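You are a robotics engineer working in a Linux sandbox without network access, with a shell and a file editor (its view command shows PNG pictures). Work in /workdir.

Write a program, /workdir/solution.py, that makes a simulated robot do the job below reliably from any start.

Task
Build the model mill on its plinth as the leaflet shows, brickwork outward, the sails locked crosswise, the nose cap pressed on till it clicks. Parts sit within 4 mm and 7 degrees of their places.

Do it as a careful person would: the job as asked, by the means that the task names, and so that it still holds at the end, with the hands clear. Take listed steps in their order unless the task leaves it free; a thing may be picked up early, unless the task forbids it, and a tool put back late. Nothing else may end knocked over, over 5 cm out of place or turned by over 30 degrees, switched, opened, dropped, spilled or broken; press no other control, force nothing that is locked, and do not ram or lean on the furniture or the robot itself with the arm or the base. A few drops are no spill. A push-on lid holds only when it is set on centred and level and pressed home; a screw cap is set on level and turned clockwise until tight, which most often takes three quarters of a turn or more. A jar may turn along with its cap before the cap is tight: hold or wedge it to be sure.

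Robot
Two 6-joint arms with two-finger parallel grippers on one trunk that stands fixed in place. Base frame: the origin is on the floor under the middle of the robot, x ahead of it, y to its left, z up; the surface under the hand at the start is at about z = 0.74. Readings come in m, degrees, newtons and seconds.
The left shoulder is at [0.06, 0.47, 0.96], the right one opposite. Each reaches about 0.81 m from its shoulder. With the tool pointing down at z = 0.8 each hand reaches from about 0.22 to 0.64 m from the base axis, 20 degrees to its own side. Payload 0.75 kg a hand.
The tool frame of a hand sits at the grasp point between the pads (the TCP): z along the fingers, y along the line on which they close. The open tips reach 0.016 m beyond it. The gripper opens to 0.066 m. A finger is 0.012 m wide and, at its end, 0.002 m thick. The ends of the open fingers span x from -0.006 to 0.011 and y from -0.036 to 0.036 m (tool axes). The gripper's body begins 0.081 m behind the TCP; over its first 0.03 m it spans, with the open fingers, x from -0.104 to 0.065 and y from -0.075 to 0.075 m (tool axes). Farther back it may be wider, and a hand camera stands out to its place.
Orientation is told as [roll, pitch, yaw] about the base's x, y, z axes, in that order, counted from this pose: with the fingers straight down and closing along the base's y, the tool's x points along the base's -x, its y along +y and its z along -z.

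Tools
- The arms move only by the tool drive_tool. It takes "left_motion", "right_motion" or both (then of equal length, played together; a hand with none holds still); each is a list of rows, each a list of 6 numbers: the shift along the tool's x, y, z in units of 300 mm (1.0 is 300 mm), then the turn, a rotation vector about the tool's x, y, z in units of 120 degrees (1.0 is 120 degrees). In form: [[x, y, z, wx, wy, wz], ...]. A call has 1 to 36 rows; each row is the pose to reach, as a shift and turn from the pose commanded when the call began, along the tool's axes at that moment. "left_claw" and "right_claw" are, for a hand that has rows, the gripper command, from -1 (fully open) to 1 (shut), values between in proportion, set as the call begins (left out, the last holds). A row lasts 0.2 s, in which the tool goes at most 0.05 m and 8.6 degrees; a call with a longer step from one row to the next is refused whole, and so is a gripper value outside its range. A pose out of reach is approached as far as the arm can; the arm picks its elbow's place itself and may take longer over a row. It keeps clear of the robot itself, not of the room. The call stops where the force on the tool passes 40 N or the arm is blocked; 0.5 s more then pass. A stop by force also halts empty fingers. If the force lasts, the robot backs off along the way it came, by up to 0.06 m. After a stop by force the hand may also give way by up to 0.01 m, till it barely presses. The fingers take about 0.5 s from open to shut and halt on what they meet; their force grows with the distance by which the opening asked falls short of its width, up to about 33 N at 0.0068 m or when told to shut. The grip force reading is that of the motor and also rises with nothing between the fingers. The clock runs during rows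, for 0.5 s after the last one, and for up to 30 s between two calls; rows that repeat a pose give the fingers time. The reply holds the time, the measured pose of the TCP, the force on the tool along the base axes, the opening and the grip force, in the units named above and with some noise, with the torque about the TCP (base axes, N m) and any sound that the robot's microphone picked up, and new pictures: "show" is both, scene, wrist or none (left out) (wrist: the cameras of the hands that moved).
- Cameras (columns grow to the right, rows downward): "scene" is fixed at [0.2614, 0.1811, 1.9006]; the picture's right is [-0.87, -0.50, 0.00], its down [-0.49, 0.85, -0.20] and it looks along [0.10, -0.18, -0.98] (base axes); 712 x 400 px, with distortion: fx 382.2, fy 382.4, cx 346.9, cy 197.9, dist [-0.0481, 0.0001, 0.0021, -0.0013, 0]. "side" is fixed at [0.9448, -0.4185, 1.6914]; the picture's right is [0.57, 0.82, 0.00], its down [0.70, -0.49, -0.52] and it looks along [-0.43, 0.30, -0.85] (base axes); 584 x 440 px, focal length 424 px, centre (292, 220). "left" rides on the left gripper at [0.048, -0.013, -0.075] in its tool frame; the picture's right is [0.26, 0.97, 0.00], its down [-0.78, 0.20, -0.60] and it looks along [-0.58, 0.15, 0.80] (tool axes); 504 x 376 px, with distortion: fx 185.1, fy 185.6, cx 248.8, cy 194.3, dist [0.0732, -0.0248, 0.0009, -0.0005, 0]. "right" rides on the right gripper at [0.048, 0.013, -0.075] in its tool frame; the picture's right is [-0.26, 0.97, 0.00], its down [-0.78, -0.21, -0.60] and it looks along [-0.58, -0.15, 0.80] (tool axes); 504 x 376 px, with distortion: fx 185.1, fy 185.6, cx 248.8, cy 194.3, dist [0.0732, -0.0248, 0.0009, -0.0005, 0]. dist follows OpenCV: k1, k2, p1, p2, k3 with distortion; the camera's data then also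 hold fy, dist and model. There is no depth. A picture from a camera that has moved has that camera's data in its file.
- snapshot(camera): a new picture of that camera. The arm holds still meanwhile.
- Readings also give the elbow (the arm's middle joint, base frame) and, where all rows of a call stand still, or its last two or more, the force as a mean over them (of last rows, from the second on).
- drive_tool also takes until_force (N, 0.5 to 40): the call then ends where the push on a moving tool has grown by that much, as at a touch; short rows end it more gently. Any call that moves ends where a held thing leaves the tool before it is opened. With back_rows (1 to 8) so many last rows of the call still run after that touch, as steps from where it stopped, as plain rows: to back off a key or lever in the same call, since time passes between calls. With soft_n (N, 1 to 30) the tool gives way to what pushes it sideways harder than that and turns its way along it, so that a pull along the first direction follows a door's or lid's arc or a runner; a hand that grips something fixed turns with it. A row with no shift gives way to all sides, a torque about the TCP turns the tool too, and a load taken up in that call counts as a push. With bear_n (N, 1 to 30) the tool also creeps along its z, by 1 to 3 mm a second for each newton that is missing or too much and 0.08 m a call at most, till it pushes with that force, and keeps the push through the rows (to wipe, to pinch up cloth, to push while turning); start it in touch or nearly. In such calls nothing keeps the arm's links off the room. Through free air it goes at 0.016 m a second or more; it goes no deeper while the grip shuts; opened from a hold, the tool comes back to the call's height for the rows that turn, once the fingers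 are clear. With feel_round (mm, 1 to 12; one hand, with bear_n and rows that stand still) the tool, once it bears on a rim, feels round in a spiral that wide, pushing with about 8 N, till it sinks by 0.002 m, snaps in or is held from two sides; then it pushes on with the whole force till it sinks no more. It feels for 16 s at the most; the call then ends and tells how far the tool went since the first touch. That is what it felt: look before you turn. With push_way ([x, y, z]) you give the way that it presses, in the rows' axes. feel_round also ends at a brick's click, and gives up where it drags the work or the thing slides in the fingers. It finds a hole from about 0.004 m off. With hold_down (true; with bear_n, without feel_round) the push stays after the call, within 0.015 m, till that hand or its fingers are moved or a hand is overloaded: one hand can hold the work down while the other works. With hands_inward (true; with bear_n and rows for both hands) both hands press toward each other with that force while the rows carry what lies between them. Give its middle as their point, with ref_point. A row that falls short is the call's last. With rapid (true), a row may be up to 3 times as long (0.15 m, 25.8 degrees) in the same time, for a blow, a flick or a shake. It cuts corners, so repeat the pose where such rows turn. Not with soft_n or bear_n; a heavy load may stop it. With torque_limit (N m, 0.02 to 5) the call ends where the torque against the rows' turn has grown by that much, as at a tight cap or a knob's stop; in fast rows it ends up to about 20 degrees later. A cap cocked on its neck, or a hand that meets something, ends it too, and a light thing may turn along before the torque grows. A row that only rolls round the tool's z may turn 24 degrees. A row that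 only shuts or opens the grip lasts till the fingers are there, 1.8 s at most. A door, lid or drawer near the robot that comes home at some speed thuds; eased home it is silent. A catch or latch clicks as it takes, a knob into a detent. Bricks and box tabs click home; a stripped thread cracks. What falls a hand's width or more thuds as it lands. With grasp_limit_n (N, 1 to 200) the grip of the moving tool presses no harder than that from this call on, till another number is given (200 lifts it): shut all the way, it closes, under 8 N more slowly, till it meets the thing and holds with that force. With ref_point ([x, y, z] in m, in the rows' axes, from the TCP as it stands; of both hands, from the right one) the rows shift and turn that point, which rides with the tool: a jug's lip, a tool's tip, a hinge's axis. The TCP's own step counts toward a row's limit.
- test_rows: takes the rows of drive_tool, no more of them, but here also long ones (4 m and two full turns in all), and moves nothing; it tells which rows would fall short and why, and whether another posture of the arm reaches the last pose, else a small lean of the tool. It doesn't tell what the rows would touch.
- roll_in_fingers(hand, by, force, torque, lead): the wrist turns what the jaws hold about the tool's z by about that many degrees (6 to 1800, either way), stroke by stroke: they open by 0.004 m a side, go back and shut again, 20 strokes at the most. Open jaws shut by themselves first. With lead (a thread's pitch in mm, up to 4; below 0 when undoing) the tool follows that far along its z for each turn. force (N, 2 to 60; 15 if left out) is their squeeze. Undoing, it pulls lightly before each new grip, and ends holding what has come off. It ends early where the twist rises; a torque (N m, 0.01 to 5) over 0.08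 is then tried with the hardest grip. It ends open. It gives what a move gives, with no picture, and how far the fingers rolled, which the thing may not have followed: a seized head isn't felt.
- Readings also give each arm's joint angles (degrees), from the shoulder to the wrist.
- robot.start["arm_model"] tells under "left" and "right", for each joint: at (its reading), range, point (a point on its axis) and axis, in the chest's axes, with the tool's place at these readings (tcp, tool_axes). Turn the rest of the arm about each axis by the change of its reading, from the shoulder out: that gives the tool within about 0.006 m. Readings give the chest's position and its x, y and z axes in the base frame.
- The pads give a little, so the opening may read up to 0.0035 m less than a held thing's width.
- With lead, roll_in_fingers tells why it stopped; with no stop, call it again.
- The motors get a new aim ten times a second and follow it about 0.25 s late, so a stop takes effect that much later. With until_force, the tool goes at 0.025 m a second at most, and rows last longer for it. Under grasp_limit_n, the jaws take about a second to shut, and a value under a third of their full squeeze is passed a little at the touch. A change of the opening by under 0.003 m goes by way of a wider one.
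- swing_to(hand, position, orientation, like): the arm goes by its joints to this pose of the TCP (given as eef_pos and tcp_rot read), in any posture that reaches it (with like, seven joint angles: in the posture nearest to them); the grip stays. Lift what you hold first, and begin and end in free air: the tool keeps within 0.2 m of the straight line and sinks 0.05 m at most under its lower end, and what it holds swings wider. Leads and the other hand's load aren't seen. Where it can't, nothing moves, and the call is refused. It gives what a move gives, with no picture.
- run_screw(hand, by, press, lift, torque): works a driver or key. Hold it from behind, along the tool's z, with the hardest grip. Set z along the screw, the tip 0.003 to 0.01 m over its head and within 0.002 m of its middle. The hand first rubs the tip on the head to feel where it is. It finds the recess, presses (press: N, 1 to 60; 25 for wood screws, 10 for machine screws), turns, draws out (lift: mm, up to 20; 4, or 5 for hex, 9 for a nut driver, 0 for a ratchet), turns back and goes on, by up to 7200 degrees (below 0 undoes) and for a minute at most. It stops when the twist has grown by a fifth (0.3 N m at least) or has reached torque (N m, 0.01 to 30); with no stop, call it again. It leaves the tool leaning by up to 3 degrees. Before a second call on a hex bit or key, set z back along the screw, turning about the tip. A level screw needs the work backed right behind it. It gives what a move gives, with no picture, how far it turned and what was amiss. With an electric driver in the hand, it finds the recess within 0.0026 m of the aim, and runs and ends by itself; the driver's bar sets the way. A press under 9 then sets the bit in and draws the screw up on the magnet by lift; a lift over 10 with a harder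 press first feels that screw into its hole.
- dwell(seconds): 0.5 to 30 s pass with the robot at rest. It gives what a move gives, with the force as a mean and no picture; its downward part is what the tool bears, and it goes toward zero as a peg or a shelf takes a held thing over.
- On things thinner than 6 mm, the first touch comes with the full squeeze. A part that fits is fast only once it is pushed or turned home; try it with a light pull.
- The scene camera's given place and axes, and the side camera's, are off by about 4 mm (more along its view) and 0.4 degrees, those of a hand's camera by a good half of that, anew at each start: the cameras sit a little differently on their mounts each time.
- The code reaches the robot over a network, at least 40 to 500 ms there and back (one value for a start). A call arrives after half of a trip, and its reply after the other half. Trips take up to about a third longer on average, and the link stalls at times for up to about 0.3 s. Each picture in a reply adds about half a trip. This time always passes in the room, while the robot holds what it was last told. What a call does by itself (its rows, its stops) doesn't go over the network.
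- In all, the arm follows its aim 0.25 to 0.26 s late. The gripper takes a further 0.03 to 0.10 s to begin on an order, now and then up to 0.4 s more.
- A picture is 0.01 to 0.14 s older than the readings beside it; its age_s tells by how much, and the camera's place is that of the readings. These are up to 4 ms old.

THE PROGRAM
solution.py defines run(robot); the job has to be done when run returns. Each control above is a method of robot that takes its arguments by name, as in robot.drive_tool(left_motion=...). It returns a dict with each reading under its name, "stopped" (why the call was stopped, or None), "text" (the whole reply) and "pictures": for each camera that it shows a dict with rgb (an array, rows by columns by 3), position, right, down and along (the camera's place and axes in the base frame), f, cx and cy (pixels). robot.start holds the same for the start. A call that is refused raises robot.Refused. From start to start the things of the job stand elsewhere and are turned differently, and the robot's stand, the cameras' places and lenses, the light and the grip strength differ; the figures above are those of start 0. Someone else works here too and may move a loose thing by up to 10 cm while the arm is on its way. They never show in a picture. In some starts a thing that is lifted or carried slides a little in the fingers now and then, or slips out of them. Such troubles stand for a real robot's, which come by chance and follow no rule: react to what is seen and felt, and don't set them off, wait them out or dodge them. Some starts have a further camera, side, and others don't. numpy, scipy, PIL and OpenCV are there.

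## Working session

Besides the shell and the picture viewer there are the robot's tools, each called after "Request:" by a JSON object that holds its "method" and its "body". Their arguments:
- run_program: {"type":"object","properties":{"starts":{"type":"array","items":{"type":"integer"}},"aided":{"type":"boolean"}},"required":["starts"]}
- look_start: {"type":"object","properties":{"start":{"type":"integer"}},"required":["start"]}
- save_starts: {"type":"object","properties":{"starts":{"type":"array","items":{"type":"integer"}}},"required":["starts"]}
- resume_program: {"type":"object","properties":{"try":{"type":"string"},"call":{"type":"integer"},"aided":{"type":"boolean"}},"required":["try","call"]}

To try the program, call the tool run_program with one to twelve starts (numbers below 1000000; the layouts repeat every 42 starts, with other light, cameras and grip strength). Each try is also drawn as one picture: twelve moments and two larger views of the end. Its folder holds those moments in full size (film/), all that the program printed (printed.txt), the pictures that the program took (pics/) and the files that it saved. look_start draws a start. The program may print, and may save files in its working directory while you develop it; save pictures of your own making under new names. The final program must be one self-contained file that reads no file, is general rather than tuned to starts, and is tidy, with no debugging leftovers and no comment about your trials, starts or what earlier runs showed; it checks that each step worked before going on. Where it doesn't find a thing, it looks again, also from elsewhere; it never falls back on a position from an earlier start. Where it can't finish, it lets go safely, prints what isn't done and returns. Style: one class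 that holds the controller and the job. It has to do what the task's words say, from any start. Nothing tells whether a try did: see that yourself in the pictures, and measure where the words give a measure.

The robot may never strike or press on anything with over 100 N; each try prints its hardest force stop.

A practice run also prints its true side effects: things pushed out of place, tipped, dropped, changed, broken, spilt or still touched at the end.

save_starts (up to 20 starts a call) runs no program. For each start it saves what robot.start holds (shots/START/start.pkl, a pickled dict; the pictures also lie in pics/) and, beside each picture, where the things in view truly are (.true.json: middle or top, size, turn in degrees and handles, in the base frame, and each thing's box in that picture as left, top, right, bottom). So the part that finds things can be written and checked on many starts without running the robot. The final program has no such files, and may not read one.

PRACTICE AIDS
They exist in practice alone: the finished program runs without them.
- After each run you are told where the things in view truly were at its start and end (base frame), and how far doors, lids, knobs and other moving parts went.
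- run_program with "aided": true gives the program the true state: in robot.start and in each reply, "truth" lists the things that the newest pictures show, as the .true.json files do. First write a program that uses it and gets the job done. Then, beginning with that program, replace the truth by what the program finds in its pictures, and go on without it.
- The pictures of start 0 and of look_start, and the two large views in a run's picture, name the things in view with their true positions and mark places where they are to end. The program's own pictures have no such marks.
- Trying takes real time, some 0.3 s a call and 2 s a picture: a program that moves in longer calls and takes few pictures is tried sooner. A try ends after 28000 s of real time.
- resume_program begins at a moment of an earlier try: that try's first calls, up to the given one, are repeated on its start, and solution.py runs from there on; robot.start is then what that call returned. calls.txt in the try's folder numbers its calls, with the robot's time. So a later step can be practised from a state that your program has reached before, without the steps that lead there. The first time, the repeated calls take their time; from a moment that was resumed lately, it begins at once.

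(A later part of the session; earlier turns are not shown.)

```bash
cd /workdir; cat src/b_models.py
```

```text
# ---------------------------------------------------------------- the kit (millimetres; a part goes in along its -z)

QUARTERS = (0, 90, 180, 270)
TABLE_HEIGHT, MAT_THICKNESS = 0.740, 0.011
MAT_HALF = np.array([0.170, 0.420])
PLINTH_ON_MAT = place(10, 0, 16)
TABLE_AREA = (-0.205, 0.33), (-0.57, 0.59)
SURVEY = (-150, 70), (150, 80), (180, 270), (170, 450), (0, 460), (20, 220), (-160, 200), (-160, 330), (-160, 460)
SURROUNDINGS = [box((-220, 900), 1500, (-100, -11)), box((-1000, 900), (640, 900), (-100, 900))]
ROBOT_STAND = [box((-400, 170), 1400, (0, 865))]
SHAFT_TIP = np.array([-83, 0, 22]) * MM  # on the head
# How hard a part is rubbed about at one attempt after the other to get it in; nought is a straight push.
TAB, FLIMSY_TAB, PEG, SHAFT = (1,), (0.7, 1), (0, 0.8, 1), (0, 0, 0.5, 0.7)
# Where the head is held against the cap's push: point between the fingertips, line of closing, width, cost.
BRACES = [((-1, y, 20), X, 54, 0) for y in (-14, 14)] + [((53.9, 0, 35.8), Z, 47.5, 20)]

# Ranges of log brightness, log red over green and log yellow over blue, relative to the mat.
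COLOURS = {
    "green": ((-0.9, 0.5), (-0.65, -0.25), (0.10, 0.35)),
    "brown": ((-1.2, 0.2), (0.24, 0.45), (0.30, 0.62)),
    "black": ((-1.8, -0.45), (-0.03, 0.12), (-0.02, 0.15)),
    "white": ((-0.25, 1.2), (0.03, 0.11), (0.07, 0.19)),
    "red": ((-1.1, 0.5), (0.55, 1.30), (0.28, 0.72)),
    "beech": ((-0.7, 0.9), (0.11, 0.23), (0.24, 0.50)),
    "blue": ((-0.9, 0.4), (-0.50, -0.10), (-0.90, -0.30)),
    "yellow": ((-0.8, 0.5), (0.12, 0.32), (0.60, 1.50)),
    "orange": ((-0.9, 0.4), (0.38, 0.70), (0.55, 1.20)),
    "brick": ((-0.7, 0.3), (0.30, 0.80), (0.30, 0.75)),
}


def spins(count):
    return np.array([place(yaw=360 * k / count) for k in range(count)])


def fixture(solids, marks=(), colours=(), pitch=4.0, patches=()):
    return Record(**vars(shape(solids, marks, pitch)), colours=colours, patches=patches)


def part(solids, marks, colours, likenesses, gates, grips, patches=(), grip_pitch=15):
    """Likenesses are the turns that leave the part looking the same.
    A grip is (point between the fingertips, line of closing, width, cost)."""
    model = fixture(solids, marks, colours, 1.5, patches)
    return Record(**vars(model), likenesses=likenesses, gates=gates, entry=gates[0].height, grips=grips, grip_pitch=grip_pitch,
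                  grasps=None, rests=resting_turns(model, likenesses))


def gate(height, vigours, depth=4.5):
    """A height over its seat at which a part has to be lined up, and how far past that the hand aims."""
    return Record(height=height * MM, vigours=vigours, depth=depth * MM)


def peg(low, high):
    return np.vstack([box(24, 24, (low, high - 3)), box(21.8, 21.8, (low + 1, high))])


def mat_model():
    holders = [moved(box(51.8, 17.8, (0, 11.8)), -105, 170 + 50 * k, -30) for k in range(4)]
    holders += [moved(box(51.8, 16, (0, 8.8)), -95, -250 - 45 * k) for k in range(4)]
    holders += [moved(box(27.8, 42, (0, 12)), 135, 65), moved(box(17.8, 33.8, (0, 11)), 135, -40)]
    holders += [moved(box(20, 31.8, (0, 12)), -105, 385)]
    holders += [moved(box(29, 7.7, (0, 11.5)), 30, y) for y in (-255, -355)]
    pins = [moved(turned((5, 0), (5, 7), sides=6), x, y) for x, y in ((120, -305), (-124, 49))]
    stops = [moved(box((75.7, 85.3), 97, (0, 8)), 10, yaw=yaw) for yaw in QUARTERS]
    label = (-161, -147), 110
    return fixture([box(339.5, 839.5, (-11, 0)), box(*label, (-1, -0.5)), *holders, *pins, *stops], [(rectangle(*label, 2, 0.3), Z)])


def leaflet_model():
    lean = rotation(-Y * 60 * DEG).T
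    cells = [rectangle((low, low + 85), 404, 2, 0.3) for low in (12, 97, 182)]
    return fixture([box((0, 297), 420, (-4, 0)) @ lean], [(cell @ lean, Z @ lean) for cell in cells])


def plinth_model():
    posts = [moved(box((36.3, 43), (36.3, 43), (0, 47)), yaw=yaw) for yaw in QUARTERS]
    marks = [(moved(rectangle((35.8, 42.2), 40.7, 2, 0), yaw=yaw), Z) for yaw in QUARTERS]
    marks += [(rectangle((-64.3, -52.6), 20.7, 2, 0), Z), (rectangle((-74.7, -64.4), 30, 2, 0.2), Z)]
    return fixture([box(149.8, 149.8, (-15.8, 0)), *posts], marks, ("green", "black"), 1.5)


def wall_model(width, heights, door):
    grips = [((x, 0, z), Y, 6, abs(x) / 25 + abs(z - 35) / 25) for x in (0, -21, 21) for z in (41, 20)]
    grips += [((x, 0, 24.7), Z, 49.4, 1) for x in (-28, 28)]
    faces = [(rectangle(52, (16, 42), 1, 3 * side), Y * side, (colour,), True) for side, colour in ((-1, "brick"), (1, "beech"))]
    patches = [faces, [(rectangle(9, (21, 32), 1, -3), -Y, ("blue",), door)]]
    return part([box(71, 6, (0, 49.4)), box(40, 6, (-11.6, 0))], [(rectangle(width, heights, 1, -3), -Y)],
                ("beech", "brick"), spins(1), [gate(47, PEG), gate(12, TAB)], grips, patches)


def railing_model():
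    bars = [box(108, 4, (0, 3.5)), box(108, 4, (18.7, 23)), box(40, 4, (-9, 0))]
    posts = [moved(box(5, 4, (3.5, 18.7)), 12.87 * k) for k in range(-4, 5)]
    grips = [((12.87 * k, 0, 17), Y, 4, k * k / 3) for k in range(4)] + [((32, 0, 11.5), Z, 23, 1)]
    return part(bars + posts, [], ("white",), spins(2), [gate(9, TAB)], grips)


def step_model():
    grips = [((5, 0, 7), Y, 32, 0), ((6, 0, 11), X, 16, 0.8), ((0, 0, 3.5), X, 28, 0.5), ((-6, 0, 3.5), Y, 32, 0.8)]
    solids = [box(28, 31.8, (0, 7)), box((-2, 14), 31.8, (7, 14)), np.vstack([box(11, 20, (-9, 0)), box(8.5, 17.5, (-11, -1))])]
    return part(solids, [], ("white",), spins(1), [gate(11, TAB)], grips)


def deck_model():
    slots = [(moved(rectangle((56.9, 61.3), 40.9, 2, 0), yaw=yaw), Z) for yaw in QUARTERS]
    solids = [box(132, 132, (-7.8, 0)), peg(0, 18.1), box(70, 70, (-15.9, -7.8))]
    return part(solids, slots, ("brown",), spins(4), [gate(8, PEG)], [((0, 0, 7.5), Y, 24, 0), ((50, 0, -3.9), Z, 8, 2)])


def storey_model(width, colour):
    window = rectangle(6.4, (13.5, 23.9), 0, 0)
    window[:, 0] = width / 2 - window[:, 2] * 3 / 37 + 0.3
    marks = [(moved(window, yaw=yaw), moved(X, yaw=yaw)) for yaw in QUARTERS]
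    grips = [((0, 0, 44), Y, 24, 0), ((0, 0, 24), Y, width - 4, 1.5), ((0, 0, 24), unit(X + Y), width - 4, 1.5)]
    solids = [turned((width - 0.2, 0), (width - 6, 36.9), sides=8), peg(36.9, 55)]
    return part(solids, marks, (colour,), spins(4), [gate(18, PEG)], grips)


def head_model():
    shaft = turned((5.9, -27.9), (5.9, -81), (4, -83))[:, [2, 0, 1]] + Z * 22
    solids = [box((-27.9, 25.9), 39.8, (0, 31.9)), box((25.9, 69.8), 11.8, (12.1, 22.9)), shaft]
    marks = [(rectangle(24.7, 10.7, 2, 31.9), Z), (rectangle((43.6, 64.2), 4.7, 2, 22.9), Z)]
    grips = [((x, 0, 17), Y, 40, abs(x) / 30) for x in (0, -15, 14)] + [((38, 0, 17.5), Y, 12, 1.5), ((-20, 0, 16), Z, 32, 1)]
    return part(solids, marks, ("beech", "white"), spins(1), [gate(18, PEG)], grips)


def roof_model():
    solids = [prism(mirrored([(22.9, 0), (22.9, 9.4), (14.8, 21.1), (0, 27.9)]), 0, 53.9), box(24, 10, (-11.2, 0))]
    grips = [((0, 0, 14), X, 54, 0.3), ((0, 12, 15), X, 54, 0.9), ((0, 0, 5), Y, 46, 0.3), ((16, 0, 5), Y, 46, 0.9)]
    return part(solids, [], ("blue",), spins(2), [gate(11.5, FLIMSY_TAB, 3.5)], grips)


def fantail_model():
    blade = prism(mirrored([(12, 0), (18.4, 12), (18.4, 25.7), (7.7, 36.6)]), 1, 3.9)
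    grips = [((0, 0, 24), Y, 4, 0), ((4, 0, 30), Y, 4, 0.4), ((10, 0, 20), Y, 4, 0.5), ((12.5, 0, 24), Y, 4, 0.8),
             ((0, 0, 20), X, 37, 0.5)]
    return part([blade, box(20, 3.9, (-10.4, 0))], [], ("yellow",), spins(2), [gate(10.5, FLIMSY_TAB, 3.2)], grips, grip_pitch=7.5)


def sail_model(hub_side, colour, heights):
    arm = np.vstack([box((8.4, 22.4), 15.9, 9.9), rectangle(5, 3.8, 0, 88)])
    cloth = box((27.5, 86.6), (2, 27), 2)
    solids = [arm, moved(arm, yaw=180), cloth, moved(cloth, yaw=180), box(16.8, 15.9, sorted((0, 5 * hub_side))),
              turned((15.6, 5 * hub_side), (15.6, 16.8 * hub_side))]
    marks = [(circle(6.8, 16.8 * hub_side), Z * hub_side), (circle(6.8, 0), -Z * hub_side)]
    grips = [((19, 0, 0), Y, 16, 0.2), ((0, 0, 5 * hub_side), Y, 16, 0), ((19, 0, 0), Z, 10, 1), ((38, 10.2, 0), Y, 34, 2)]
    bar, canvas = np.outer([-40, -28, -16, 16, 28, 40], X), np.outer([-70, -60, -45, 45, 60, 70], X + Y / 4)
    patches = [[(points, side, paint, True) for side in (Z, -Z)] for points, paint in ((bar, (colour,)), (canvas, ("white", "beech")))]
    gates = [gate(height, SHAFT) for height in heights]
    return part(solids, marks, (colour, "white", "beech", "brown"), spins(2), gates, grips, patches)


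def ring_model():
    marks = [(circle(6.7, 11), Z), (circle(6.7, 0), -Z)]
    likenesses = np.vstack([spins(16), spins(16) @ pose(Z * 11 * MM, X * np.pi)])
    return part([turned((15.4, 0), (15.4, 11))], marks, ("orange",), likenesses, [gate(54.6, SHAFT)], [((0, 0, 5.5), Y, 16, 0)])


def cap_model():
    solid = turned((17.4, 0), (17.4, 15.2), (13.2, 17), (6.3, 19))
    return part([solid], [(circle(6.5, 0), -Z)], ("red",), spins(32), [gate(8, SHAFT)], [((0, 0, 8.5), Y, 18, 0)])


def kit():
    """The parts in the leaflet's order: name, model, what it sits on, its seat there, and its holders on the mat."""
    window_wall, railing = wall_model(20.4, (15, 37), door=False), railing_model()
    wall_holders = [place(-105, 170 + 50 * k, 12.4, yaw) for k in range(4) for yaw in (-30, 150)]
    railing_holders = [place(-95, -250 - 45 * k, 9.7) for k in range(4)]

    def on_shaft(x, yaw=0):
        return pose(np.array([x, 0, 22]) * MM, -Y * 90 * DEG) @ place(yaw=yaw)

    return [
        *[(f"{side} window wall", window_wall, "plinth", place(yaw=yaw) @ place(y=-39), wall_holders)
          for side, yaw in (("back", 90), ("right", 0))],
        ("door wall", wall_model(21, (9.3, 42.2), door=True), "plinth", place(-39, yaw=-90), wall_holders),
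        ("left window wall", window_wall, "plinth", place(y=39, yaw=180), wall_holders),
        ("doorstep", step_model(), "plinth", place(-58), [place(-105, 385, 12, yaw) for yaw in (0, 180)]),
        ("deck", deck_model(), "plinth", place(z=57.4), []),
        *[(f"{side} railing", railing, "deck", place(yaw=yaw) @ place(y=-59.1), railing_holders)
          for side, yaw in (("back", 90), ("left", 180), ("right", 0), ("front", 270))],
        ("wide storey", storey_model(58, "black"), "deck", place(), []),
        ("medium storey", storey_model(52, "white"), "wide storey", place(z=37), []),
        ("narrow storey", storey_model(46, "red"), "medium storey", place(z=37), []),
        ("head", head_model(), "narrow storey", place(z=37), []),
        ("fantail", fantail_model(), "head", place(53.9, 0, 23), [place(135, -40, 11.5, 90)]),
        ("roof", roof_model(), "head", place(z=32), [place(135, 65, 12.3, 90)]),
        ("ring", ring_model(), "head", on_shaft(-28.4), []),
        ("dark sail", sail_model(-1, "brown", [42.6]), "head", on_shaft(-57.3, -45), []),
        ("light sail", sail_model(1, "beech", [25.9, 10.3]), "head", on_shaft(-57.3, 45), [place(30, -305, 16.1, 90)]),
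        ("nose cap", cap_model(), "head", on_shaft(-75), []),
    ]
```

```bash
cd /workdir; cat src/e_estimate.py
```

```text
# ---------------------------------------------------------------- the controller and the job

SURE, DOUBTFUL = 0.5, 0.3  # shares of a thing's edges that a picture has to bear out
HOVER = 15 * MM  # how far before its first gate a part is brought
THROUGH = 3.5 * MM  # how far past a gate a part has to be seen
SLACKS = spread(0.05, 0.05), spread(2, 5), spread(6, 15)  # how far a thing may have strayed since it was last seen
SLACKS_IN_PLACE = SLACKS[0], spread(2, 2)  # the same for a part of the mill
SLIDING = np.array([1, 0.15, 1, 0.2, 1, 0.2])  # how freely a held thing shifts along, and turns about, the tool's axes
THREADED = np.array([0.1, 0.1, 1, 0.3, 0.3, 1])  # the same for a thing on the shaft, in its own axes


class Trouble(Exception):
    """A step did not work."""


class MillBuilder:
    """Keeps one joint estimate of the arms, cameras and parts, and builds the mill step by step."""

    def __init__(self, robot):
        self.robot = robot
        self.random = np.random.default_rng(0)
        self.unknowns, self.covariance = [], np.zeros((0, 0))
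        self.fingers = [fixture(*finger_outline(side)) for side in (1, -1)]
        self.cameras = [self.new_camera(name, camera_pose(picture), spread(8, 0.5))
                        for name, picture in robot.start["pictures"].items() if name not in ("left", "right")]
        self.arms = [self.new_arm("left", 1), self.new_arm("right", -1)]
        self.steps = [Record(name=name, model=model, base=base, seat=seat, holders=holders)
                      for name, model, base, seat, holders in kit()]
        self.mat, self.plinth = self.new_thing("mat", mat_model()), self.new_thing("plinth", plinth_model())
        self.leaflet, self.jaws = self.new_thing("leaflet", leaflet_model()), self.new_thing("jaws", jaws_model())
        self.parts = [self.new_thing(step.name, step.model, step.holders) for step in self.steps]
        for step, thing in zip(self.steps, self.parts):
            thing.moves_left = 3 * (step.base != "plinth" and len(step.holders) < 4)
        self.built = {"plinth": self.plinth}
        self.room, self.failures, self.clicked = [], 0, False
        self.note(robot.start)

    # ------------------------------------------------------------ the estimate

    def unknown(self, value, deviations, **more):
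        """Adds six numbers to the estimate: a vector, or the twist of a pose."""
        count = len(self.covariance)
        self.covariance = np.pad(self.covariance, (0, 6))
        self.covariance[count:, count:] = np.diag(np.square(deviations))
        self.unknowns.append(Record(value=value, rows=slice(count, count + 6), **more))
        return self.unknowns[-1]

    def new_camera(self, name, frame, deviations, holder=None):
        return self.unknown(frame, deviations, name=name, holder=holder, mat_colour=np.array([84.0, 90.0, 92.0]))

    def new_thing(self, name, model, holders=()):
        return self.unknown(np.eye(4), spread(0, 0), name=name, model=model, holders=holders, holder=None,
                            known=False, doubts=0, false_spots=[], base=None, freedom=1)

    def new_arm(self, name, side):
        shoulder = np.array([0.06, 0.47 * side, 0.96])
        arm = Record(name=name, side=side, shoulder=shoulder, joints=np.zeros(6), bias=np.zeros(6),
                   load=None, width=0.0, wear=0, lost_aim=True, way_back=None,
                   commanded=self.read_pose(name, self.robot.start), home=np.array([-25 * side, -27, 122, 0, 75, 0]) * DEG,
                   base=self.unknown(pose(shoulder), spread(np.array([10, 10, 6]), 0.6)),
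                   offsets=self.unknown(np.zeros(6), JOINT_ERRORS),
                   flex=self.unknown(np.zeros(6), np.array([0, 0.1, 0.15, 0.5, 0.5, 0]) * DEG),
                   play=self.unknown(np.zeros(6), PLAY))
        lens = inverse(arm.commanded) @ camera_pose(self.robot.start["pictures"][name])
        arm.camera = self.new_camera(name, lens, spread(np.array([1.4, 1.4, 2.8]), 0.3), arm)
        return arm

    @staticmethod
    def read_pose(name, reply):
        turn = Rotation.from_euler("xyz", reply[f"{name}_tcp_rot"], degrees=True).as_matrix()
        return pose(reply[f"{name}_eef_pos"], turn @ POINTING_DOWN)

    def note(self, reply):
        self.clicked |= bool(re.search("heard.*(snap|click)", reply["text"]))
        for arm in self.arms:
            arm.gap = reply[f"{arm.name}_finger_gap"]
            self.note_pose(arm, self.read_pose(arm.name, reply))

    def note_pose(self, arm, reading):
        """Takes a new reading; the play in the joints changes the more, the farther they have turned."""
        joints = joints_for(arm.shoulder, reading)
        keep = 0.98 * np.exp(-np.abs(joints - arm.joints).max() / (10 * DEG))
        arm.reading, arm.joints, arm.torques = reading, joints, weight_torques(joint_frames(arm.shoulder, joints))
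        arm.play.value = arm.play.value * keep
        self.covariance[arm.play.rows] *= keep
        self.covariance[:, arm.play.rows] *= keep
        self.loosen(arm.play, PLAY * np.sqrt(1 - keep ** 2))
        self.loosen(arm.offsets, np.array([0.02, 0.02, 0.03, 0.06, 0.06, 0.08]) * DEG * (1 - keep))
        self.loosen(arm.base, spread(0.2, 0.01) * (1 - keep))
        self.update_tool(arm)

    def update_tool(self, arm):
        arm.error = arm.offsets.value + arm.flex.value * arm.torques
        frames = joint_frames(0, arm.joints + arm.error)
        arm.tool = nudged(arm.base.value @ frames[-1], arm.play.value)
        arm.rates = np.zeros((6, len(self.covariance)))
        arm.rates[:, arm.offsets.rows] = tool_rates(frames)
        arm.rates[:, arm.flex.rows] = tool_rates(frames) * arm.torques
        arm.rates[:, arm.base.rows] = adjoint(inverse(frames[-1]))
        arm.rates[:, arm.play.rows] = np.eye(6)

    @staticmethod
    def where(item):
        return item.holder.tool @ item.value if item.holder else item.value

    def middle(self, thing):
        return carry(self.where(thing), thing.model.centre)

    def rates(self, item):
        """The item's twist in the room for a change of each estimated number."""
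        rates = adjoint(inverse(item.value)) @ item.holder.rates if item.holder else np.zeros((6, len(self.covariance)))
        rates[:, item.rows] += np.eye(6)
        return rates

    def loosen(self, item, deviations):
        """Admits that the item may have changed by so much."""
        self.covariance[item.rows, item.rows] += np.diag(np.square(deviations))

    @staticmethod
    def straying(thing, slack):
        """Six twists by which a thing may have strayed about its middle, or slid in the fingers."""
        if thing.holder:
            return adjoint(inverse(thing.value) @ pose(PINCH)) * slack * SLIDING
        return adjoint(pose(thing.model.centre)) * slack * thing.freedom

    def sway(self, items, frame, twists):
        """Admits that the items may have moved as one, by twists in the axes of the frame."""
        factor = np.zeros((len(self.covariance), 6))
        for item in items:
            factor[item.rows] = adjoint(inverse(item.value) @ frame) @ twists
        self.covariance += factor @ factor.T

    def with_riders(self, thing):
        return [thing] + [rider for part in self.parts if part.base is thing for rider in self.with_riders(part)]

    def unsettle(self, thing, slack):
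        self.sway(self.with_riders(thing), thing.value, self.straying(thing, slack))

    def unsettle_mat(self, millimetres):
        """The mat anchors the estimate, so if it was dragged, it is the robot and the cameras that moved."""
        twists = np.diag(spread(X + Y, 0.15 * Z)) * millimetres
        self.sway([arm.base for arm in self.arms] + self.cameras, self.mat.value, twists)

    def redefine(self, thing, value, rates):
        thing.value = value
        self.covariance[thing.rows] = rates @ self.covariance
        self.covariance[:, thing.rows] = self.covariance @ rates.T

    def put(self, thing, frame, deviations):
        """Starts the estimate of a thing afresh."""
        thing.holder, thing.known, thing.doubts, thing.freedom = None, True, 0, 1
        self.redefine(thing, frame, 0 * self.rates(thing))
        self.unsettle(thing, deviations)

    def hand_to(self, thing, arm):
        """From now on the thing goes with that hand, or with none."""
        frame, rates = self.where(thing), self.rates(thing)
        if arm:
            frame = inverse(arm.tool) @ frame
            rates -= adjoint(inverse(frame)) @ arm.rates
            arm.load, arm.wear = thing, 0
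        if thing.holder:
            thing.holder.load = None
        thing.holder = arm
        self.redefine(thing, frame, rates)

    def things(self):
        return [thing for thing in (self.plinth, self.mat, self.leaflet, *self.parts) if thing.known]

    def other(self, arm):
        return self.arms[arm is self.arms[0]]

    # ------------------------------------------------------------ looking

    def snapshot(self, camera):
        view = view_of(self.robot.snapshot(camera=camera.name)["pictures"][camera.name], camera.mat_colour)
        view.camera, view.pose, view.scores = camera, self.where(camera), {}
        view.reading = camera.holder and camera.holder.reading
        back = inverse(view.pose)
        view.fingers = [(finger, back @ arm.tool @ pose(Y * side * arm.gap / 2))
                        for arm in self.arms for finger, side in zip(self.fingers, (1, -1))]
        balls = np.vstack([self.arm_balls(arm, arm.joints, arm.gap) for arm in self.arms if arm is not camera.holder])
        view.arms = np.c_[carry(back, balls[:, :3]), balls[:, 3] - 4 * MM][balls[:, 3] > 30 * MM]
        if self.mat.known:
            spots = carry(back @ self.mat.value, np.c_[self.random.uniform(-MAT_HALF, MAT_HALF, (300, 2)), np.zeros(300)])
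            spots = spots[in_sight(view, spots, self.blockers(view, self.mat))]
            if len(spots) > 40:
                view.mat_colour = camera.mat_colour = np.median(look_up(view, view.rgb, project(view, spots)), 0)
        return view

    def blockers(self, view, but):
        back = inverse(view.pose)
        return [(thing.model, back @ self.where(thing)) for thing in self.things() if thing is not but]

    def sight(self, view, frame, thing):
        """The view, the pose in its camera's axes, and the things that may stand in the way."""
        frame, blockers = inverse(view.pose) @ frame, self.blockers(view, thing)
        centre = carry(frame, thing.model.centre)
        others = np.array([carry(at, other.centre) for other, at in blockers]).reshape(-1, 3)
        aside = np.linalg.norm(others - np.outer(np.clip(others @ centre / (centre @ centre), 0, 1), centre), axis=1)
        return view, frame, [pair for pair, gap in zip(blockers, aside) if gap < pair[0].radius + 1.3 * thing.model.radius]

    def track(self, view, thing, slacks=SLACKS[:1], needed=SURE):
        """Corrects the estimate by what the picture shows of one thing, if it bears the thing out.
        The farther the thing would have to have leapt, the better the match has to be."""
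        sight = self.sight(view, self.where(thing), thing)
        rates = self.rates(thing) - adjoint(inverse(sight[1])) @ self.rates(view.camera)
        sizes, eye = thing.model.high - thing.model.low, unit(inverse(sight[1])[:3, 3] - thing.model.centre)
        edge_on = sizes.min() < 0.15 * sizes.max() and abs(eye[sizes.argmin()]) < 0.3
        best = None
        for slack in slacks:
            strays = self.straying(thing, slack)
            expected = rates @ self.covariance @ rates.T + strays @ strays.T
            fit = align(thing.model, [sight], expected, self.random)
            leap = np.linalg.norm(carry(fit.move, thing.model.corners) - thing.model.corners, axis=1).max()
            if not best or fit.score > best.score + 0.06 + min(leap, 5 * slack[0], 18 * MM) / (100 * MM):
                best = Record(**vars(fit), slack=slack, expected=expected)
            if best.score > SURE + 0.25 * (not edge_on) or best.length < 50:
                break
        if best.score > needed:
            self.unsettle(thing, best.slack * (thing is not self.mat))
            prior = np.linalg.inv(best.expected)
            gain = self.covariance @ rates.T @ prior
            change = gain @ twist_between(np.eye(4), best.move)
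            self.covariance -= gain @ (best.expected - np.linalg.inv(prior + best.information)) @ gain.T
            self.covariance = (self.covariance + self.covariance.T) / 2
            for item in self.unknowns:
                item.value = (nudged if item.value.ndim == 2 else np.add)(item.value, change[item.rows])
            for arm in self.arms:
                self.update_tool(arm)
            view.pose = self.where(view.camera)
        return best

    def look(self, camera, *focus):
        return self.study(self.snapshot(camera), *focus)

    def study(self, view, *focus, most=6):
        """Tracks the things in focus, and the largest of the others; if none of them match, the arm is doubted."""
        def prominence(thing):
            skin = carry(inverse(view.pose) @ self.where(thing), thing.model.skin)
            nearness = np.mean(in_picture(view, project(view, skin)) / np.linalg.norm(skin, axis=1))
            return thing.model.radius * view.focal[0] * nearness

        sizes = {thing: prominence(thing) for thing in self.things() if thing not in (self.leaflet, *focus) and not thing.holder}
        others = [thing for thing in sizes if sizes[thing] > 3]
        others.sort(key=lambda thing: -sizes[thing] * (1 + 9 * (thing is self.plinth)))
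        for thing in others[:most] + list(focus):
            slacks = SLACKS_IN_PLACE if thing in self.built.values() and thing.freedom is not THREADED else SLACKS
            fit = self.track(view, thing, slacks if thing in focus else slacks[:1])
            if fit.score > SURE:
                thing.doubts = 0
            elif fit.score < DOUBTFUL and fit.length > 50:
                thing.doubts += 1
            if fit.length > 30:
                view.scores[thing] = fit.score
        if view.camera.holder and len(view.scores) > 1 and max(view.scores.values()) < SURE:
            self.loosen(view.camera.holder.base, spread(2, 0.2))
            self.loosen(view.camera.holder.offsets, JOINT_ERRORS / 4)
        return view

    def study_again(self, views, *focus):
        """Goes over earlier pictures with what has become known since."""
        for view in views:
            arm = view.camera.holder
            if arm:
                reading = arm.reading
                self.note_pose(arm, view.reading)
            view.pose = self.where(view.camera)
            self.study(view, *focus, most=0 if focus else 9)
            if arm:
                self.note_pose(arm, reading)

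    def calibrate_camera(self, arm):
        """Finds how the camera sits on the hand from the open fingers in its picture."""
        view = self.snapshot(arm.camera)
        view.fingers = []
        self.put(self.jaws, np.eye(4), spread(0, 0))
        self.jaws.holder = arm
        self.unsettle(self.jaws, spread(0.15, 0.5) / SLIDING)
        return self.track(view, self.jaws, needed=DOUBTFUL).score > DOUBTFUL
```

```bash
cd /workdir; cat src/g_search.py
```

```text
    # ------------------------------------------------------------ finding things

    def find_mat(self):
        """Finds the green plinth and the mat that it stands on; the mat's pose then anchors the estimate."""
        spots = level_grid((0.2, 0.85), (-0.45, 0.45), 5 * MM) + Z * (TABLE_HEIGHT + MAT_THICKNESS)
        for camera in (self.cameras + [arm.camera for arm in self.arms]) * 2:
            view = self.snapshot(camera)
            green = look_up(view, tint_of(view, ("green",)), project(view, carry(inverse(view.pose), spots + PLINTH_ON_MAT[:3, 3])))
            guess = pose(spots.reshape(-1, 3)[np.argmax(cv2.blur(np.float32(green), (30, 30)))]) @ PLINTH_ON_MAT
            fit = align(self.plinth.model, [self.sight(view, guess, self.plinth)], np.diag(spread(np.array([6, 6, 1]), np.array([0.1, 0.1, 2])) ** 2), self.random)
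            if fit.score > DOUBTFUL:
                guess = guess @ fit.move @ inverse(PLINTH_ON_MAT)
                fit = align(self.mat.model, [self.sight(view, guess, self.mat)], np.diag(spread(np.array([3, 3, 1]), np.array([0.1, 0.1, 1])) ** 2), self.random)
                self.put(self.mat, guess @ fit.move, spread(0, 0))
                self.put(self.plinth, self.mat.value @ PLINTH_ON_MAT, spread(np.array([0.6, 0.6, 0.3]), np.array([0.1, 0.1, 0.4])))
                self.room = [(shape(SURROUNDINGS, pitch=500), self.mat.value), (shape(ROBOT_STAND, pitch=500), np.eye(4))]
                self.track(view, self.mat, needed=DOUBTFUL)
                return
        raise Trouble("the plinth was not found")

    def guesses(self, view, thing, frames, shifts, tolerance):
        """For each pose, its best shift and how well the picture bears that out; the best come first."""
        back, blockers, tint, found = inverse(view.pose), self.sight(view, frames[0], thing)[2], tint_of(view, thing.model.colours), []
        for frame in frames:
            edges = visible_edges(view, thing.model, back @ frame, blockers, 110)
            pixels = project(view, np.float32(carry(back @ frame, edges.points) + (shifts @ back[:3, :3].T)[:, None]))
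            scores = edge_support(view, edges, pixels, tolerance, tint) @ edges.weight / (edges.weight.sum() + 4)
            found.append((scores.max(), shifted(frame, shifts[scores.argmax()])))
        return sorted(found, key=lambda guess: -guess[0])

    def find_leaflet(self, views):
        """Places the leaflet's easel, which the arms have to keep clear of; unseen, it is taken to be close by."""
        frames = [self.mat.value @ place(240, 0, -11, yaw) for yaw in range(-18, 19, 3)]
        shifts = level_grid((-0.07, 0.09), (-0.18, 0.18), 7 * MM).reshape(-1, 3)
        best = DOUBTFUL, self.mat.value @ place(190, 0, -11)
        for _, guess in [guess for view in views for guess in self.guesses(view, self.leaflet, frames, shifts, 3)[:2]]:
            fit = align(self.leaflet.model, [self.sight(view, guess, self.leaflet) for view in views], np.diag(spread(4, 1) ** 2), self.random)
            best = max(best, (fit.score, guess @ fit.move), key=lambda choice: choice[0])
        self.put(self.leaflet, best[1], spread(0, 0))

    def ground(self, points, but, ceiling=np.inf):
        """The height of the table, or of what is on it, at the places of the points."""
        heights = np.full(len(points), self.mat.value[2, 3] - MAT_THICKNESS)
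        for thing in self.things():
            if thing not in (but, self.leaflet) and not thing.holder:
                near = np.linalg.norm((points - self.middle(thing))[:, :2], axis=1) < thing.model.radius
                if near.any():
                    heights[near] = np.maximum(heights[near], top_of(thing.model, thing.value, points[near], ceiling))
        return heights

    def relief(self, thing, spot, reach):
        """A quick stand-in for `ground` around a spot at which the thing is."""
        pitch, half = 2 * MM, thing.model.radius + reach
        grid = spot + level_grid((-half, half), (-half, half), pitch)
        heights = self.ground(grid.reshape(-1, 3), thing, spot[2] + 30 * MM).reshape(grid.shape[:2])
        return lambda points: heights[tuple(np.clip(np.int32((points - grid[0, 0])[:, :2] / pitch + 0.5), 0, len(grid) - 1).T)]

    def ways_to_lie(self, thing, spot, reach):
        """Poses that the thing may have within reach of a spot."""
        model = thing.model
        count = max(24 // sum(like[2, 2] > 0 for like in model.likenesses), 1)
        around = spot + level_grid(*[span(2 * model.radius + reach)] * 2, 4 * MM).reshape(-1, 3)
        ground = self.relief(thing, spot, reach)
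        heights = ground(around[np.linalg.norm(around - spot, axis=1) < model.radius + reach / 2])
        uneven, frames = np.ptp(heights) > 2 * MM, []
        for rest in model.rests:
            for turn in spins(24)[:count if abs(rest[2, 2]) > 0.99 else 24, :3, :3] @ rest:
                frame = pose(spot - turn @ model.centre, turn)
                kept = [shifted(frame, Z * (np.median(heights) - carry(frame, model.corners)[:, 2].min()))]
                for shift in np.array([0 * X, X, -X, Y, -Y]) * 0.6 * reach if uneven else ():
                    new = come_to_rest(model, shifted(frame, shift), ground)
                    if all(np.abs(carry(new - old, model.corners)[:, 2]).max() > 5 * MM for old in kept):
                        kept.append(new)
                frames += kept
        return frames, uneven

    def unexplained(self, view, thing):
        """The pixels that show none of the other known things."""
        free = np.ones(view.rgb.shape[:2], np.uint8)
        bare = 1 if thing.model.colours[0] == "white" else 2  # the mat's label counts as bare mat unless the thing is white too
        for other, frame in view.fingers + self.blockers(view, thing):
            for solid in other.solids[bare if other is self.mat.model else 0:]:
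                corners = carry(frame, solid)
                if corners[:, 2].min() > 0:
                    cv2.fillConvexPoly(free, cv2.convexHull(np.int32(project(view, corners))), 0)
        return cv2.erode(free, np.ones((3, 3), np.uint8), iterations=2 if view.camera.holder else 1)

    def likely_spots(self, thing, views, count):
        """Places on the table where the pictures show the thing's colour among edges, and no known thing."""
        model, pitch = thing.model, 5 * MM
        spots = carry(self.mat.value, level_grid(*TABLE_AREA, pitch))
        heights = self.ground(spots.reshape(-1, 3), thing).reshape(spots.shape[:2])
        spots[..., 2] = cv2.medianBlur(np.float32(heights), 5) + (model.high - model.low).min() / 2
        total, weights = 0, 0.05
        for view in views:
            points = carry(inverse(view.pose), spots)
            pixels, scale = project(view, points), view.focal[0] / np.linalg.norm(points, axis=2)
            seen = in_sight(Record(**{**vars(view), "fingers": []}), points.reshape(-1, 3), []).reshape(scale.shape)
            steep = np.maximum(unit(view.pose[:3, 3] - spots)[..., 2], 0) ** 2
            free = self.unexplained(view, thing)
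            weight = seen * look_up(view, free, pixels) * np.minimum(scale * MM, 1) * steep
            distances = np.array([cv2.distanceTransform(layer | 1 - free, cv2.DIST_L2, 3) for layer in edge_distances(view)])
            busy = np.mean(look_up(view, distances, pixels, slice(None)) < 0.8 * scale * min(model.radius, 30 * MM) + 1, 0)
            total = total + weight * busy ** 3 * look_up(view, tint_of(view, model.colours[:1]), pixels) / 255
            weights = weights + weight
        likelihood = cv2.GaussianBlur(np.float32(total / weights), (0, 0), 0.3 * model.radius / pitch, borderType=cv2.BORDER_CONSTANT)
        room = self.clearance(np.insert(spots.reshape(-1, 1, 3), 3, 0, 2), [thing, self.mat], furniture=False)
        likelihood[room.reshape(scale.shape) < 0.5 * min(model.radius, 24 * MM)] *= 0.5
        likelihood[(np.abs(carry(inverse(self.leaflet.value), spots) - 0.2 * X) < 0.21).all(2)] = 0
        for spot in thing.false_spots:
            likelihood[np.linalg.norm(spots - spot, axis=2) < 25 * MM] *= 0.2
        self.likelihood = likelihood.copy()  # DEV
        for _ in range(count):
            best = np.unravel_index(likelihood.argmax(), likelihood.shape)
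            if likelihood[best] > 0.02:
                yield spots[best]
            likelihood[np.linalg.norm(spots - spots[best], axis=2) < max(model.radius, 30 * MM)] = 0

    def judge(self, thing, guess, deviations, views):
        """Refines a guess in the pictures that show it best; gives its score and pose."""
        model = thing.model
        sights = [self.sight(view, guess, thing) for view in self.best_views(thing, carry(guess, model.centre), views)]
        factor = adjoint(pose(model.centre, guess[:3, :3].T)) * deviations
        fit = align(model, sights, factor @ factor.T, self.random)
        frame = guess @ fit.move
        paint = paint_match(model, [self.sight(view, frame, thing) for view in views if model.patches])
        for other in self.things():
            if other is not thing:
                inside = depth_outside(model.planes, carry(inverse(frame) @ self.where(other), other.model.skin)) < -3.5 * MM
                if inside.sum() > 2 or np.linalg.norm(carry(frame, model.centre) - self.middle(other)) < 9 * MM:
                    return 0, frame
        return fit.score * (0.3 + 0.7 * paint) * fit.length / (fit.length + 10), frame

    def best_views(self, thing, centre, views):
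        def worth(view):
            points = carry(inverse(view.pose), centre + box(1, 1, (0, 0.5)) * thing.model.radius)
            return np.mean(in_sight(view, points, self.sight(view, pose(centre), thing)[2])) ** 2 * view.focal[0] / np.linalg.norm(points[0])

        worths = np.array([worth(view) for view in views])
        return [views[k] for k in np.argsort(-worths)[:3] if worths[k] > 0.3 * worths.max()]

    def identify(self, thing, spot, views):
        """The best of the ways in which the thing may lie at about that spot: its score and pose."""
        model, best = thing.model, (0, None)
        reach = max(0.4 * model.radius, 13 * MM)
        frames, uneven = self.ways_to_lie(thing, spot, reach)
        deviations = spread(3, np.array([5, 5, 6])) if uneven else spread(np.array([3, 3, 1.5]), np.array([2.5, 2.5, 6]))
        masks = {view: self.unexplained(view, thing) for view in self.best_views(thing, spot, views)}
        for view in list(masks)[:1]:
            tolerance = max(2.5, 0.14 * model.radius * view.focal[0] / np.linalg.norm(spot - view.pose[:3, 3]))
            guesses = self.guesses(view, thing, frames, level_grid((-reach, reach), (-reach, reach), reach / 5).reshape(-1, 3), tolerance)
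            tried = []
            for score, guess in guesses:
                if score > max(0.2, 0.7 * guesses[0][0]) and len(tried) < 8:
                    if all(np.trace(np.swapaxes(old @ model.likenesses, 1, 2)[:, :3, :3] @ guess[:3, :3], 0, 1, 2).max() < 2.86 for old in tried):
                        tried.append(guess)
                        score, frame = self.judge(thing, guess, deviations, views)
                        new = max(look_up(seen, mask, project(seen, carry(inverse(seen.pose) @ frame, model.skin))).mean()
                                  for seen, mask in masks.items())
                        best = max(best, (score * min(new / 0.6, 1), frame), key=lambda choice: choice[0])
        return best

    def find(self, thing, views, needed, anywhere):
        """Looks for a part in the pictures: in its holders, then all over the table."""
        choices = [self.judge(thing, self.mat.value @ holder, spread(1.5, 1.5), views) for holder in thing.holders]
        choices = [(score + 0.1, frame) for score, frame in choices if score > DOUBTFUL] + [(0, None)]
        for spot in self.likely_spots(thing, views, 5) if anywhere and max(score for score, _ in choices) < SURE + 0.1 else ():
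            choices.append(self.identify(thing, spot, views))
            if choices[-1][0] > SURE + 0.2:
                break
        score, frame = max(choices, key=lambda choice: choice[0])
        thing.score = score  # DEV
        if score > needed:
            self.put(thing, frame, spread(2, min(0.1 / thing.model.radius, 5)))

    def find_missing(self, views):
        """Looks for the large parts first; they then help to place the pictures in which the rest is sought."""
        for thing in sorted(self.parts, key=lambda thing: (len(thing.holders) < 4, -thing.model.radius, "door" not in thing.name)):
            if not thing.known and thing.model.radius > 30 * MM:
                self.find(thing, views, SURE + 0.1, anywhere=len(thing.holders) < 4)
        self.study_again(views)
        for thing in sorted(self.parts, key=lambda thing: -thing.model.radius):
            if not thing.known:
                self.find(thing, views, SURE - 0.1, anywhere=True)

    def look_over(self, spots, distance):
        """Pictures of places on the table from above, each by the hand on that side."""
        views = []
        for spot in spots:
            arm = self.arms[int(spot[1] < self.mat.value[1, 3] / 2)]
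            if np.linalg.norm((self.other(arm).tool[:3, 3] - spot)[:2]) < 0.25:
                self.go_home(self.other(arm))
            if self.face(arm, spot, [distance, distance + 0.04], lambda ways: 5 * (1 - ways[:, 2])):
                views.append(self.look(arm.camera))
        return views

    def survey(self):
        for arm in self.arms:
            self.regain_aim(arm)
            self.calibrate_camera(arm)
            self.go_home(arm)
        self.find_mat()
        self.find_leaflet([self.look(camera) for camera in self.cameras])
        views = [self.look(camera) for camera in self.cameras]
        for arm in self.arms:
            for way in ((0, 0.3, 1), (-1, -0.3, 0.7), (0.2, 1, 0.6), (-0.6, 0.6, 1)):
                way = unit(np.multiply(way, (1, arm.side, 1)))
                if self.face(arm, self.plinth.value[:3, 3], [0.11, 0.14], lambda ways: 6 * (1 - ways @ way)):
                    view = self.snapshot(arm.camera)
                    self.track(view, self.plinth, SLACKS[:1] * 6, needed=SURE + 0.1)
                    self.study(view)
            views += self.look_over(carry(self.mat.value, np.array([(x, y * arm.side, 0) for x, y in SURVEY]) * MM), 0.17)
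            self.go_home(arm)
            self.calibrate_camera(arm)
        self.views = views  # DEV
        self.find_missing(views)

    def search(self, thing):
        """Looks for a lost part: at likely spots, then all over the table, from where it last was outward."""
        for arm in self.arms:
            self.go_home(arm)
            if not arm.load:
                self.set_gap(arm, WIDEST)
        last = np.r_[self.middle(thing)[:2], self.mat.value[2, 3]]
        views = [self.look(camera) for camera in self.cameras]
        everywhere = carry(self.mat.value, np.array([(x, y * side, 0) for x, y in SURVEY for side in (1, -1)]) * MM)
        for spots in [*self.likely_spots(thing, views, 3), last], everywhere:
            for spot in sorted(spots, key=lambda spot: np.linalg.norm(spot - last)):
                views += self.look_over([spot], 0.15)
                self.find(thing, views[-2:], SURE + 0.1, anywhere=True)
                if thing.known:
                    return
        self.find(thing, views, SURE - 0.1, anywhere=True)
        if not thing.known:
            raise Trouble(f"the {thing.name} was not found")
```

```bash
cd /workdir; ls runs/021_start45 | grep -v state | head -20; for s in 45 48 55 61; do echo == $s; grep -E "DONE|sq|left \[" runs/021_start$s/log.txt | tail -42 | grep -vE "left \[" | cut -c1-150 | tail -24; done
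```

```text
calls.pkl
calls.txt
film
film.png
log.txt
ov
pics
printed.txt
solution.py
== 45
[304 t473 c73] DONE deck [0.1 -0.1 0.6 0.7 -0.6 -0.3]
[366 t570 c80] DONE back railing [-0.1 1.8 0.0 -2.1 -1.9 -0.3]
[418 t657 c88] DONE left railing [0.4 0.7 0.9 2.4 0.4 1.2]
[465 t734 c95] DONE right railing [0.7 0.9 1.4 -0.6 -0.7 -0.2]
[504 t799 c100] DONE front railing [1.1 -0.4 2.2 -3.3 0.3 1.1]
[548 t868 c106] DONE wide storey [0.6 -0.7 1.0 -0.6 0.5 0.2]
[581 t919 c113] DONE medium storey [-0.0 -0.7 0.4 0.8 0.3 -0.8]
[617 t969 c118] DONE narrow storey [1.4 -2.3 0.2 1.1 0.3 -0.5]
[654 t1028 c124] DONE head [1.1 0.8 1.1 0.1 -0.1 -0.2]
[704 t1115 c133] DONE fantail [1.3 3.0 0.6 0.1 0.4 1.2]
[741 t1184 c139] DONE roof [1.4 0.2 1.1 0.1 0.5 0.6]
[863 t1362 c162] DONE ring [0.9 -5.2 -1.4 -3.4 0.5 3.2]
[1226 t1757 c224] DONE dark sail [8.0 -8.2 1.1 5.6 -1.5 6.1]
[1319 t1885 c241] DONE light sail [-15.2 -7.2 -1.3 5.6 -3.4 1.9]
[1366 t1961 c250]   squeeze 2 [0. 0. 0.] [3.4 1.2 -1.6 6.8 -7.7 0.5] brace [-0.1 0.1 0.1] F [-4.2 0.3 -1.7] [3.4 0.0 0.3]
[1367 t1963 c250]   squeeze 4 [ 0.07 -0.08 -0.08] [3.6 0.6 -1.7 6.8 -7.6 0.8] brace [-0.1 -0.4 -0.2] F [-7.3 2.8 -3.0] [6.9 0.0 -0.4]
[1368 t1965 c250]   squeeze 6 [0.13 0.24 0.08] [3.9 0.8 -2.1 6.8 -7.6 0.8] brace [-0.5 -0.5 -0.2] F [-7.7 -5.9 -1.3] [3.9 -3.9 0.4]
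[1370 t1968 c250]   squeeze 0 [4.2 1.2 -2.5 6.9 -7.6 0.8] brace [-0.3 -0.4 0.4] F [-0.1 1.2 -1.1] [-2.0 -1.0 -0.6]
[1378 t1977 c250] DONE nose cap [-1.2 -10.5 -0.9 8.4 0.1 1.5]
== 48
[376 t603 c79] DONE deck [1.7 -0.2 0.2 0.2 0.2 0.2]
[409 t659 c82] DONE back railing [1.3 -0.8 1.7 0.5 0.2 0.7]
[497 t817 c96] DONE left railing [-1.3 2.0 1.6 1.5 -0.1 0.1]
[535 t876 c100] DONE right railing [0.6 -0.1 0.7 0.9 -0.0 -0.2]
[573 t934 c104] DONE front railing [-0.6 -0.2 1.7 -0.4 0.5 0.0]
[613 t994 c109] DONE wide storey [-1.2 0.9 0.6 0.5 -0.3 0.2]
[654 t1049 c114] DONE medium storey [-1.6 1.1 1.1 1.3 -0.4 0.4]
[694 t1103 c118] DONE narrow storey [-0.3 2.2 1.2 0.2 0.4 0.3]
[729 t1160 c124] DONE head [0.4 1.3 1.5 -0.4 0.0 0.4]
[805 t1277 c134] DONE fantail [-1.4 -4.8 -0.4 1.6 0.2 -0.3]
[845 t1339 c139] DONE roof [-2.6 2.7 0.1 -0.3 -0.5 0.0]
[935 t1489 c153] DONE ring [0.4 2.6 1.7 1.3 0.8 2.7]
[979 t1552 c164] DONE dark sail [-4.7 3.8 -0.7 1.2 -5.8 0.7]
[1067 t1669 c177] DONE light sail [3.5 5.7 2.9 0.4 4.8 -1.6]
[1120 t1747 c188]   squeeze 2 [0. 0. 0.] [1.1 0.6 1.2 -0.2 -1.1 0.6] brace [0.0 0.4 0.4] F [-3.5 0.9 -1.2] [5.9 1.6 0.5]
[1121 t1748 c188]   squeeze 4 [-0.01 -0.31 -0.32] [1.9 0.6 0.7 -0.3 -1.2 0.6] brace [0.4 0.3 1.1] F [-5.0 -1.7 -1.2] [5.0 -1.5 0.1]
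[1122 t1750 c188]   squeeze 6 [-0.35 -0.53 -1.21] [1.7 0.7 0.6 -0.2 -1.1 0.7] brace [0.4 0.4 1.3] F [-9.0 3.3 -1.3] [8.4 -1.6 -0.1]
[1123 t1752 c188]   squeeze 8 [-0.64 -0.82 -2.25] [2.1 1.2 0.2 -0.0 -1.2 0.8] brace [-0.0 0.7 1.4] F [-11.1 2.9 -1.2] [12.9 -2.1 0.5]
[1125 t1756 c188]   squeeze 0 [2.2 0.9 0.2 0.1 -1.1 0.8] brace [-0.0 0.8 1.4] F [0.3 -1.1 0.4] [-0.1 -1.1 0.0]
[1133 t1764 c189] DONE nose cap [0.2 5.5 -1.0 -1.6 2.1 1.8]
== 55
[391 t633 c131] DONE doorstep [0.0 0.2 0.2 -0.4 -0.8 0.5]
[434 t702 c135] DONE deck [-0.7 0.4 0.5 0.2 -0.2 -0.1]
[476 t767 c142] DONE back railing [2.6 -0.1 1.7 0.2 0.7 -0.5]
[541 t870 c148] DONE left railing [1.4 -0.1 0.7 2.7 -0.1 0.5]
[634 t1016 c159] DONE right railing [0.5 2.2 1.9 -0.8 -1.1 0.6]
[671 t1075 c162] DONE front railing [-2.4 -0.4 1.6 -1.1 0.2 0.2]
[713 t1136 c167] DONE wide storey [-0.5 3.0 0.9 -0.3 0.1 0.1]
[763 t1218 c174] DONE medium storey [-0.1 2.5 1.1 0.1 -0.2 0.2]
[803 t1282 c179] DONE narrow storey [0.0 0.3 0.8 0.3 -0.4 0.4]
[843 t1344 c185] DONE head [0.5 2.6 1.0 -0.3 0.2 0.5]
[886 t1421 c192] DONE fantail [-0.2 3.8 0.7 -0.1 -0.0 -0.4]
[928 t1494 c198] DONE roof [-1.3 1.8 0.5 0.0 -0.3 -0.7]
[1074 t1711 c224] DONE ring [-1.0 2.8 -5.7 -0.7 -2.5 -5.5]
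[1156 t1823 c236] DONE dark sail [-1.4 2.4 -4.7 0.8 -5.4 0.0]
[1216 t1912 c245] DONE light sail [2.9 2.3 -0.8 -5.1 5.9 -1.2]
[1273 t1991 c254]   squeeze 2 [0. 0. 0.] [-1.0 -2.0 2.7 -5.8 5.0 -4.0] brace [-0.2 0.3 0.3] F [-5.9 -5.5 -0.5] [1.8 0.8 -0.2]
[1274 t1993 c254]   squeeze 4 [ 0.16 -0.25 -0.23] [-0.5 -1.6 2.1 -5.7 4.9 -4.4] brace [0.5 0.3 0.6] F [-6.9 -1.7 -0.1] [-1.2 3.3 -0.1]
[1275 t1995 c254]   squeeze 6 [-0.23 -0.52 -0.71] [0.3 -2.2 1.3 -5.8 5.0 -4.3] brace [0.3 0.7 1.4] F [-10.2 -5.9 0.1] [5.8 2.0 -0.5]
[1277 t1998 c254]   squeeze 0 [0.2 -1.8 1.5 -5.9 5.0 -4.5] brace [-0.0 0.3 1.2] F [0.4 -1.4 -1.0] [-0.5 0.5 -0.3]
[1285 t2007 c255] DONE nose cap [0.9 5.7 -0.8 -11.3 0.7 -3.3]
== 61
[586 t930 c136] DONE doorstep [-0.1 -0.1 0.2 -0.3 0.1 0.3]
[629 t992 c140] DONE deck [-0.6 -0.1 0.2 0.6 -0.2 -0.1]
[669 t1049 c144] DONE back railing [0.5 -0.3 1.6 -0.4 0.1 -0.0]
[703 t1106 c148] DONE left railing [-0.9 1.3 2.5 -0.9 -1.0 -0.1]
[737 t1156 c152] DONE right railing [0.6 -1.0 0.0 0.2 -0.3 -0.6]
[775 t1220 c156] DONE front railing [-0.1 2.1 1.4 -0.1 -0.2 -0.4]
[814 t1283 c161] DONE wide storey [3.2 -0.5 0.7 0.3 0.0 0.4]
[925 t1438 c172] DONE medium storey [3.0 -0.4 1.3 0.4 1.3 -0.3]
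[961 t1490 c176] DONE narrow storey [3.5 -0.4 1.4 0.8 1.6 0.2]
[1002 t1555 c182] DONE head [2.4 0.3 0.8 -0.1 -0.2 0.3]
[1038 t1612 c186] DONE fantail [2.8 -1.0 0.5 0.1 -0.0 -0.4]
[1077 t1686 c193] DONE roof [3.6 2.6 -0.6 -0.3 0.3 -1.4]
[1125 t1757 c202] DONE ring [0.1 -1.4 -3.9 -0.2 -1.1 -0.7]
[1171 t1827 c211] DONE dark sail [-3.1 0.6 -0.5 4.9 -3.3 1.7]
[1339 t2080 c245] DONE light sail [0.5 -0.1 -4.1 -4.5 6.2 -27.8]
[1417 t2195 c257]   squeeze 2 [0. 0. 0.] [1.0 -1.0 1.3 0.6 -0.7 -0.6] brace [-0.2 0.4 0.4] F [-3.1 -1.0 0.1] [2.3 -1.2 0.0]
[1418 t2196 c257]   squeeze 4 [ 0.16 -0.31 -0.31] [1.2 -1.0 0.8 0.6 -0.8 -0.5] brace [-0.0 0.3 0.7] F [-6.2 7.6 0.9] [6.3 -1.0 -0.4]
[1419 t2198 c257]   squeeze 6 [ 0.17 -0.53 -0.84] [1.5 -1.0 0.0 0.7 -0.8 -0.4] brace [0.4 0.1 1.0] F [-8.1 2.1 1.0] [7.5 -3.4 -0.4]
[1420 t2200 c257]   squeeze 8 [-0.14 -0.57 -1.62] [1.7 -0.2 -0.9 0.9 -0.9 -0.4] brace [0.4 -0.1 1.4] F [-11.2 7.8 1.3] [9.8 -3.7 0.1]
[1422 t2204 c257]   squeeze 0 [1.2 -0.2 -0.3 1.0 -0.6 -0.3] brace [-0.1 0.7 0.4] F [1.1 -1.7 -1.2] [-0.5 -0.1 -0.5]
[1430 t2212 c257] DONE nose cap [0.6 4.1 -1.7 -6.6 2.4 0.4]
```

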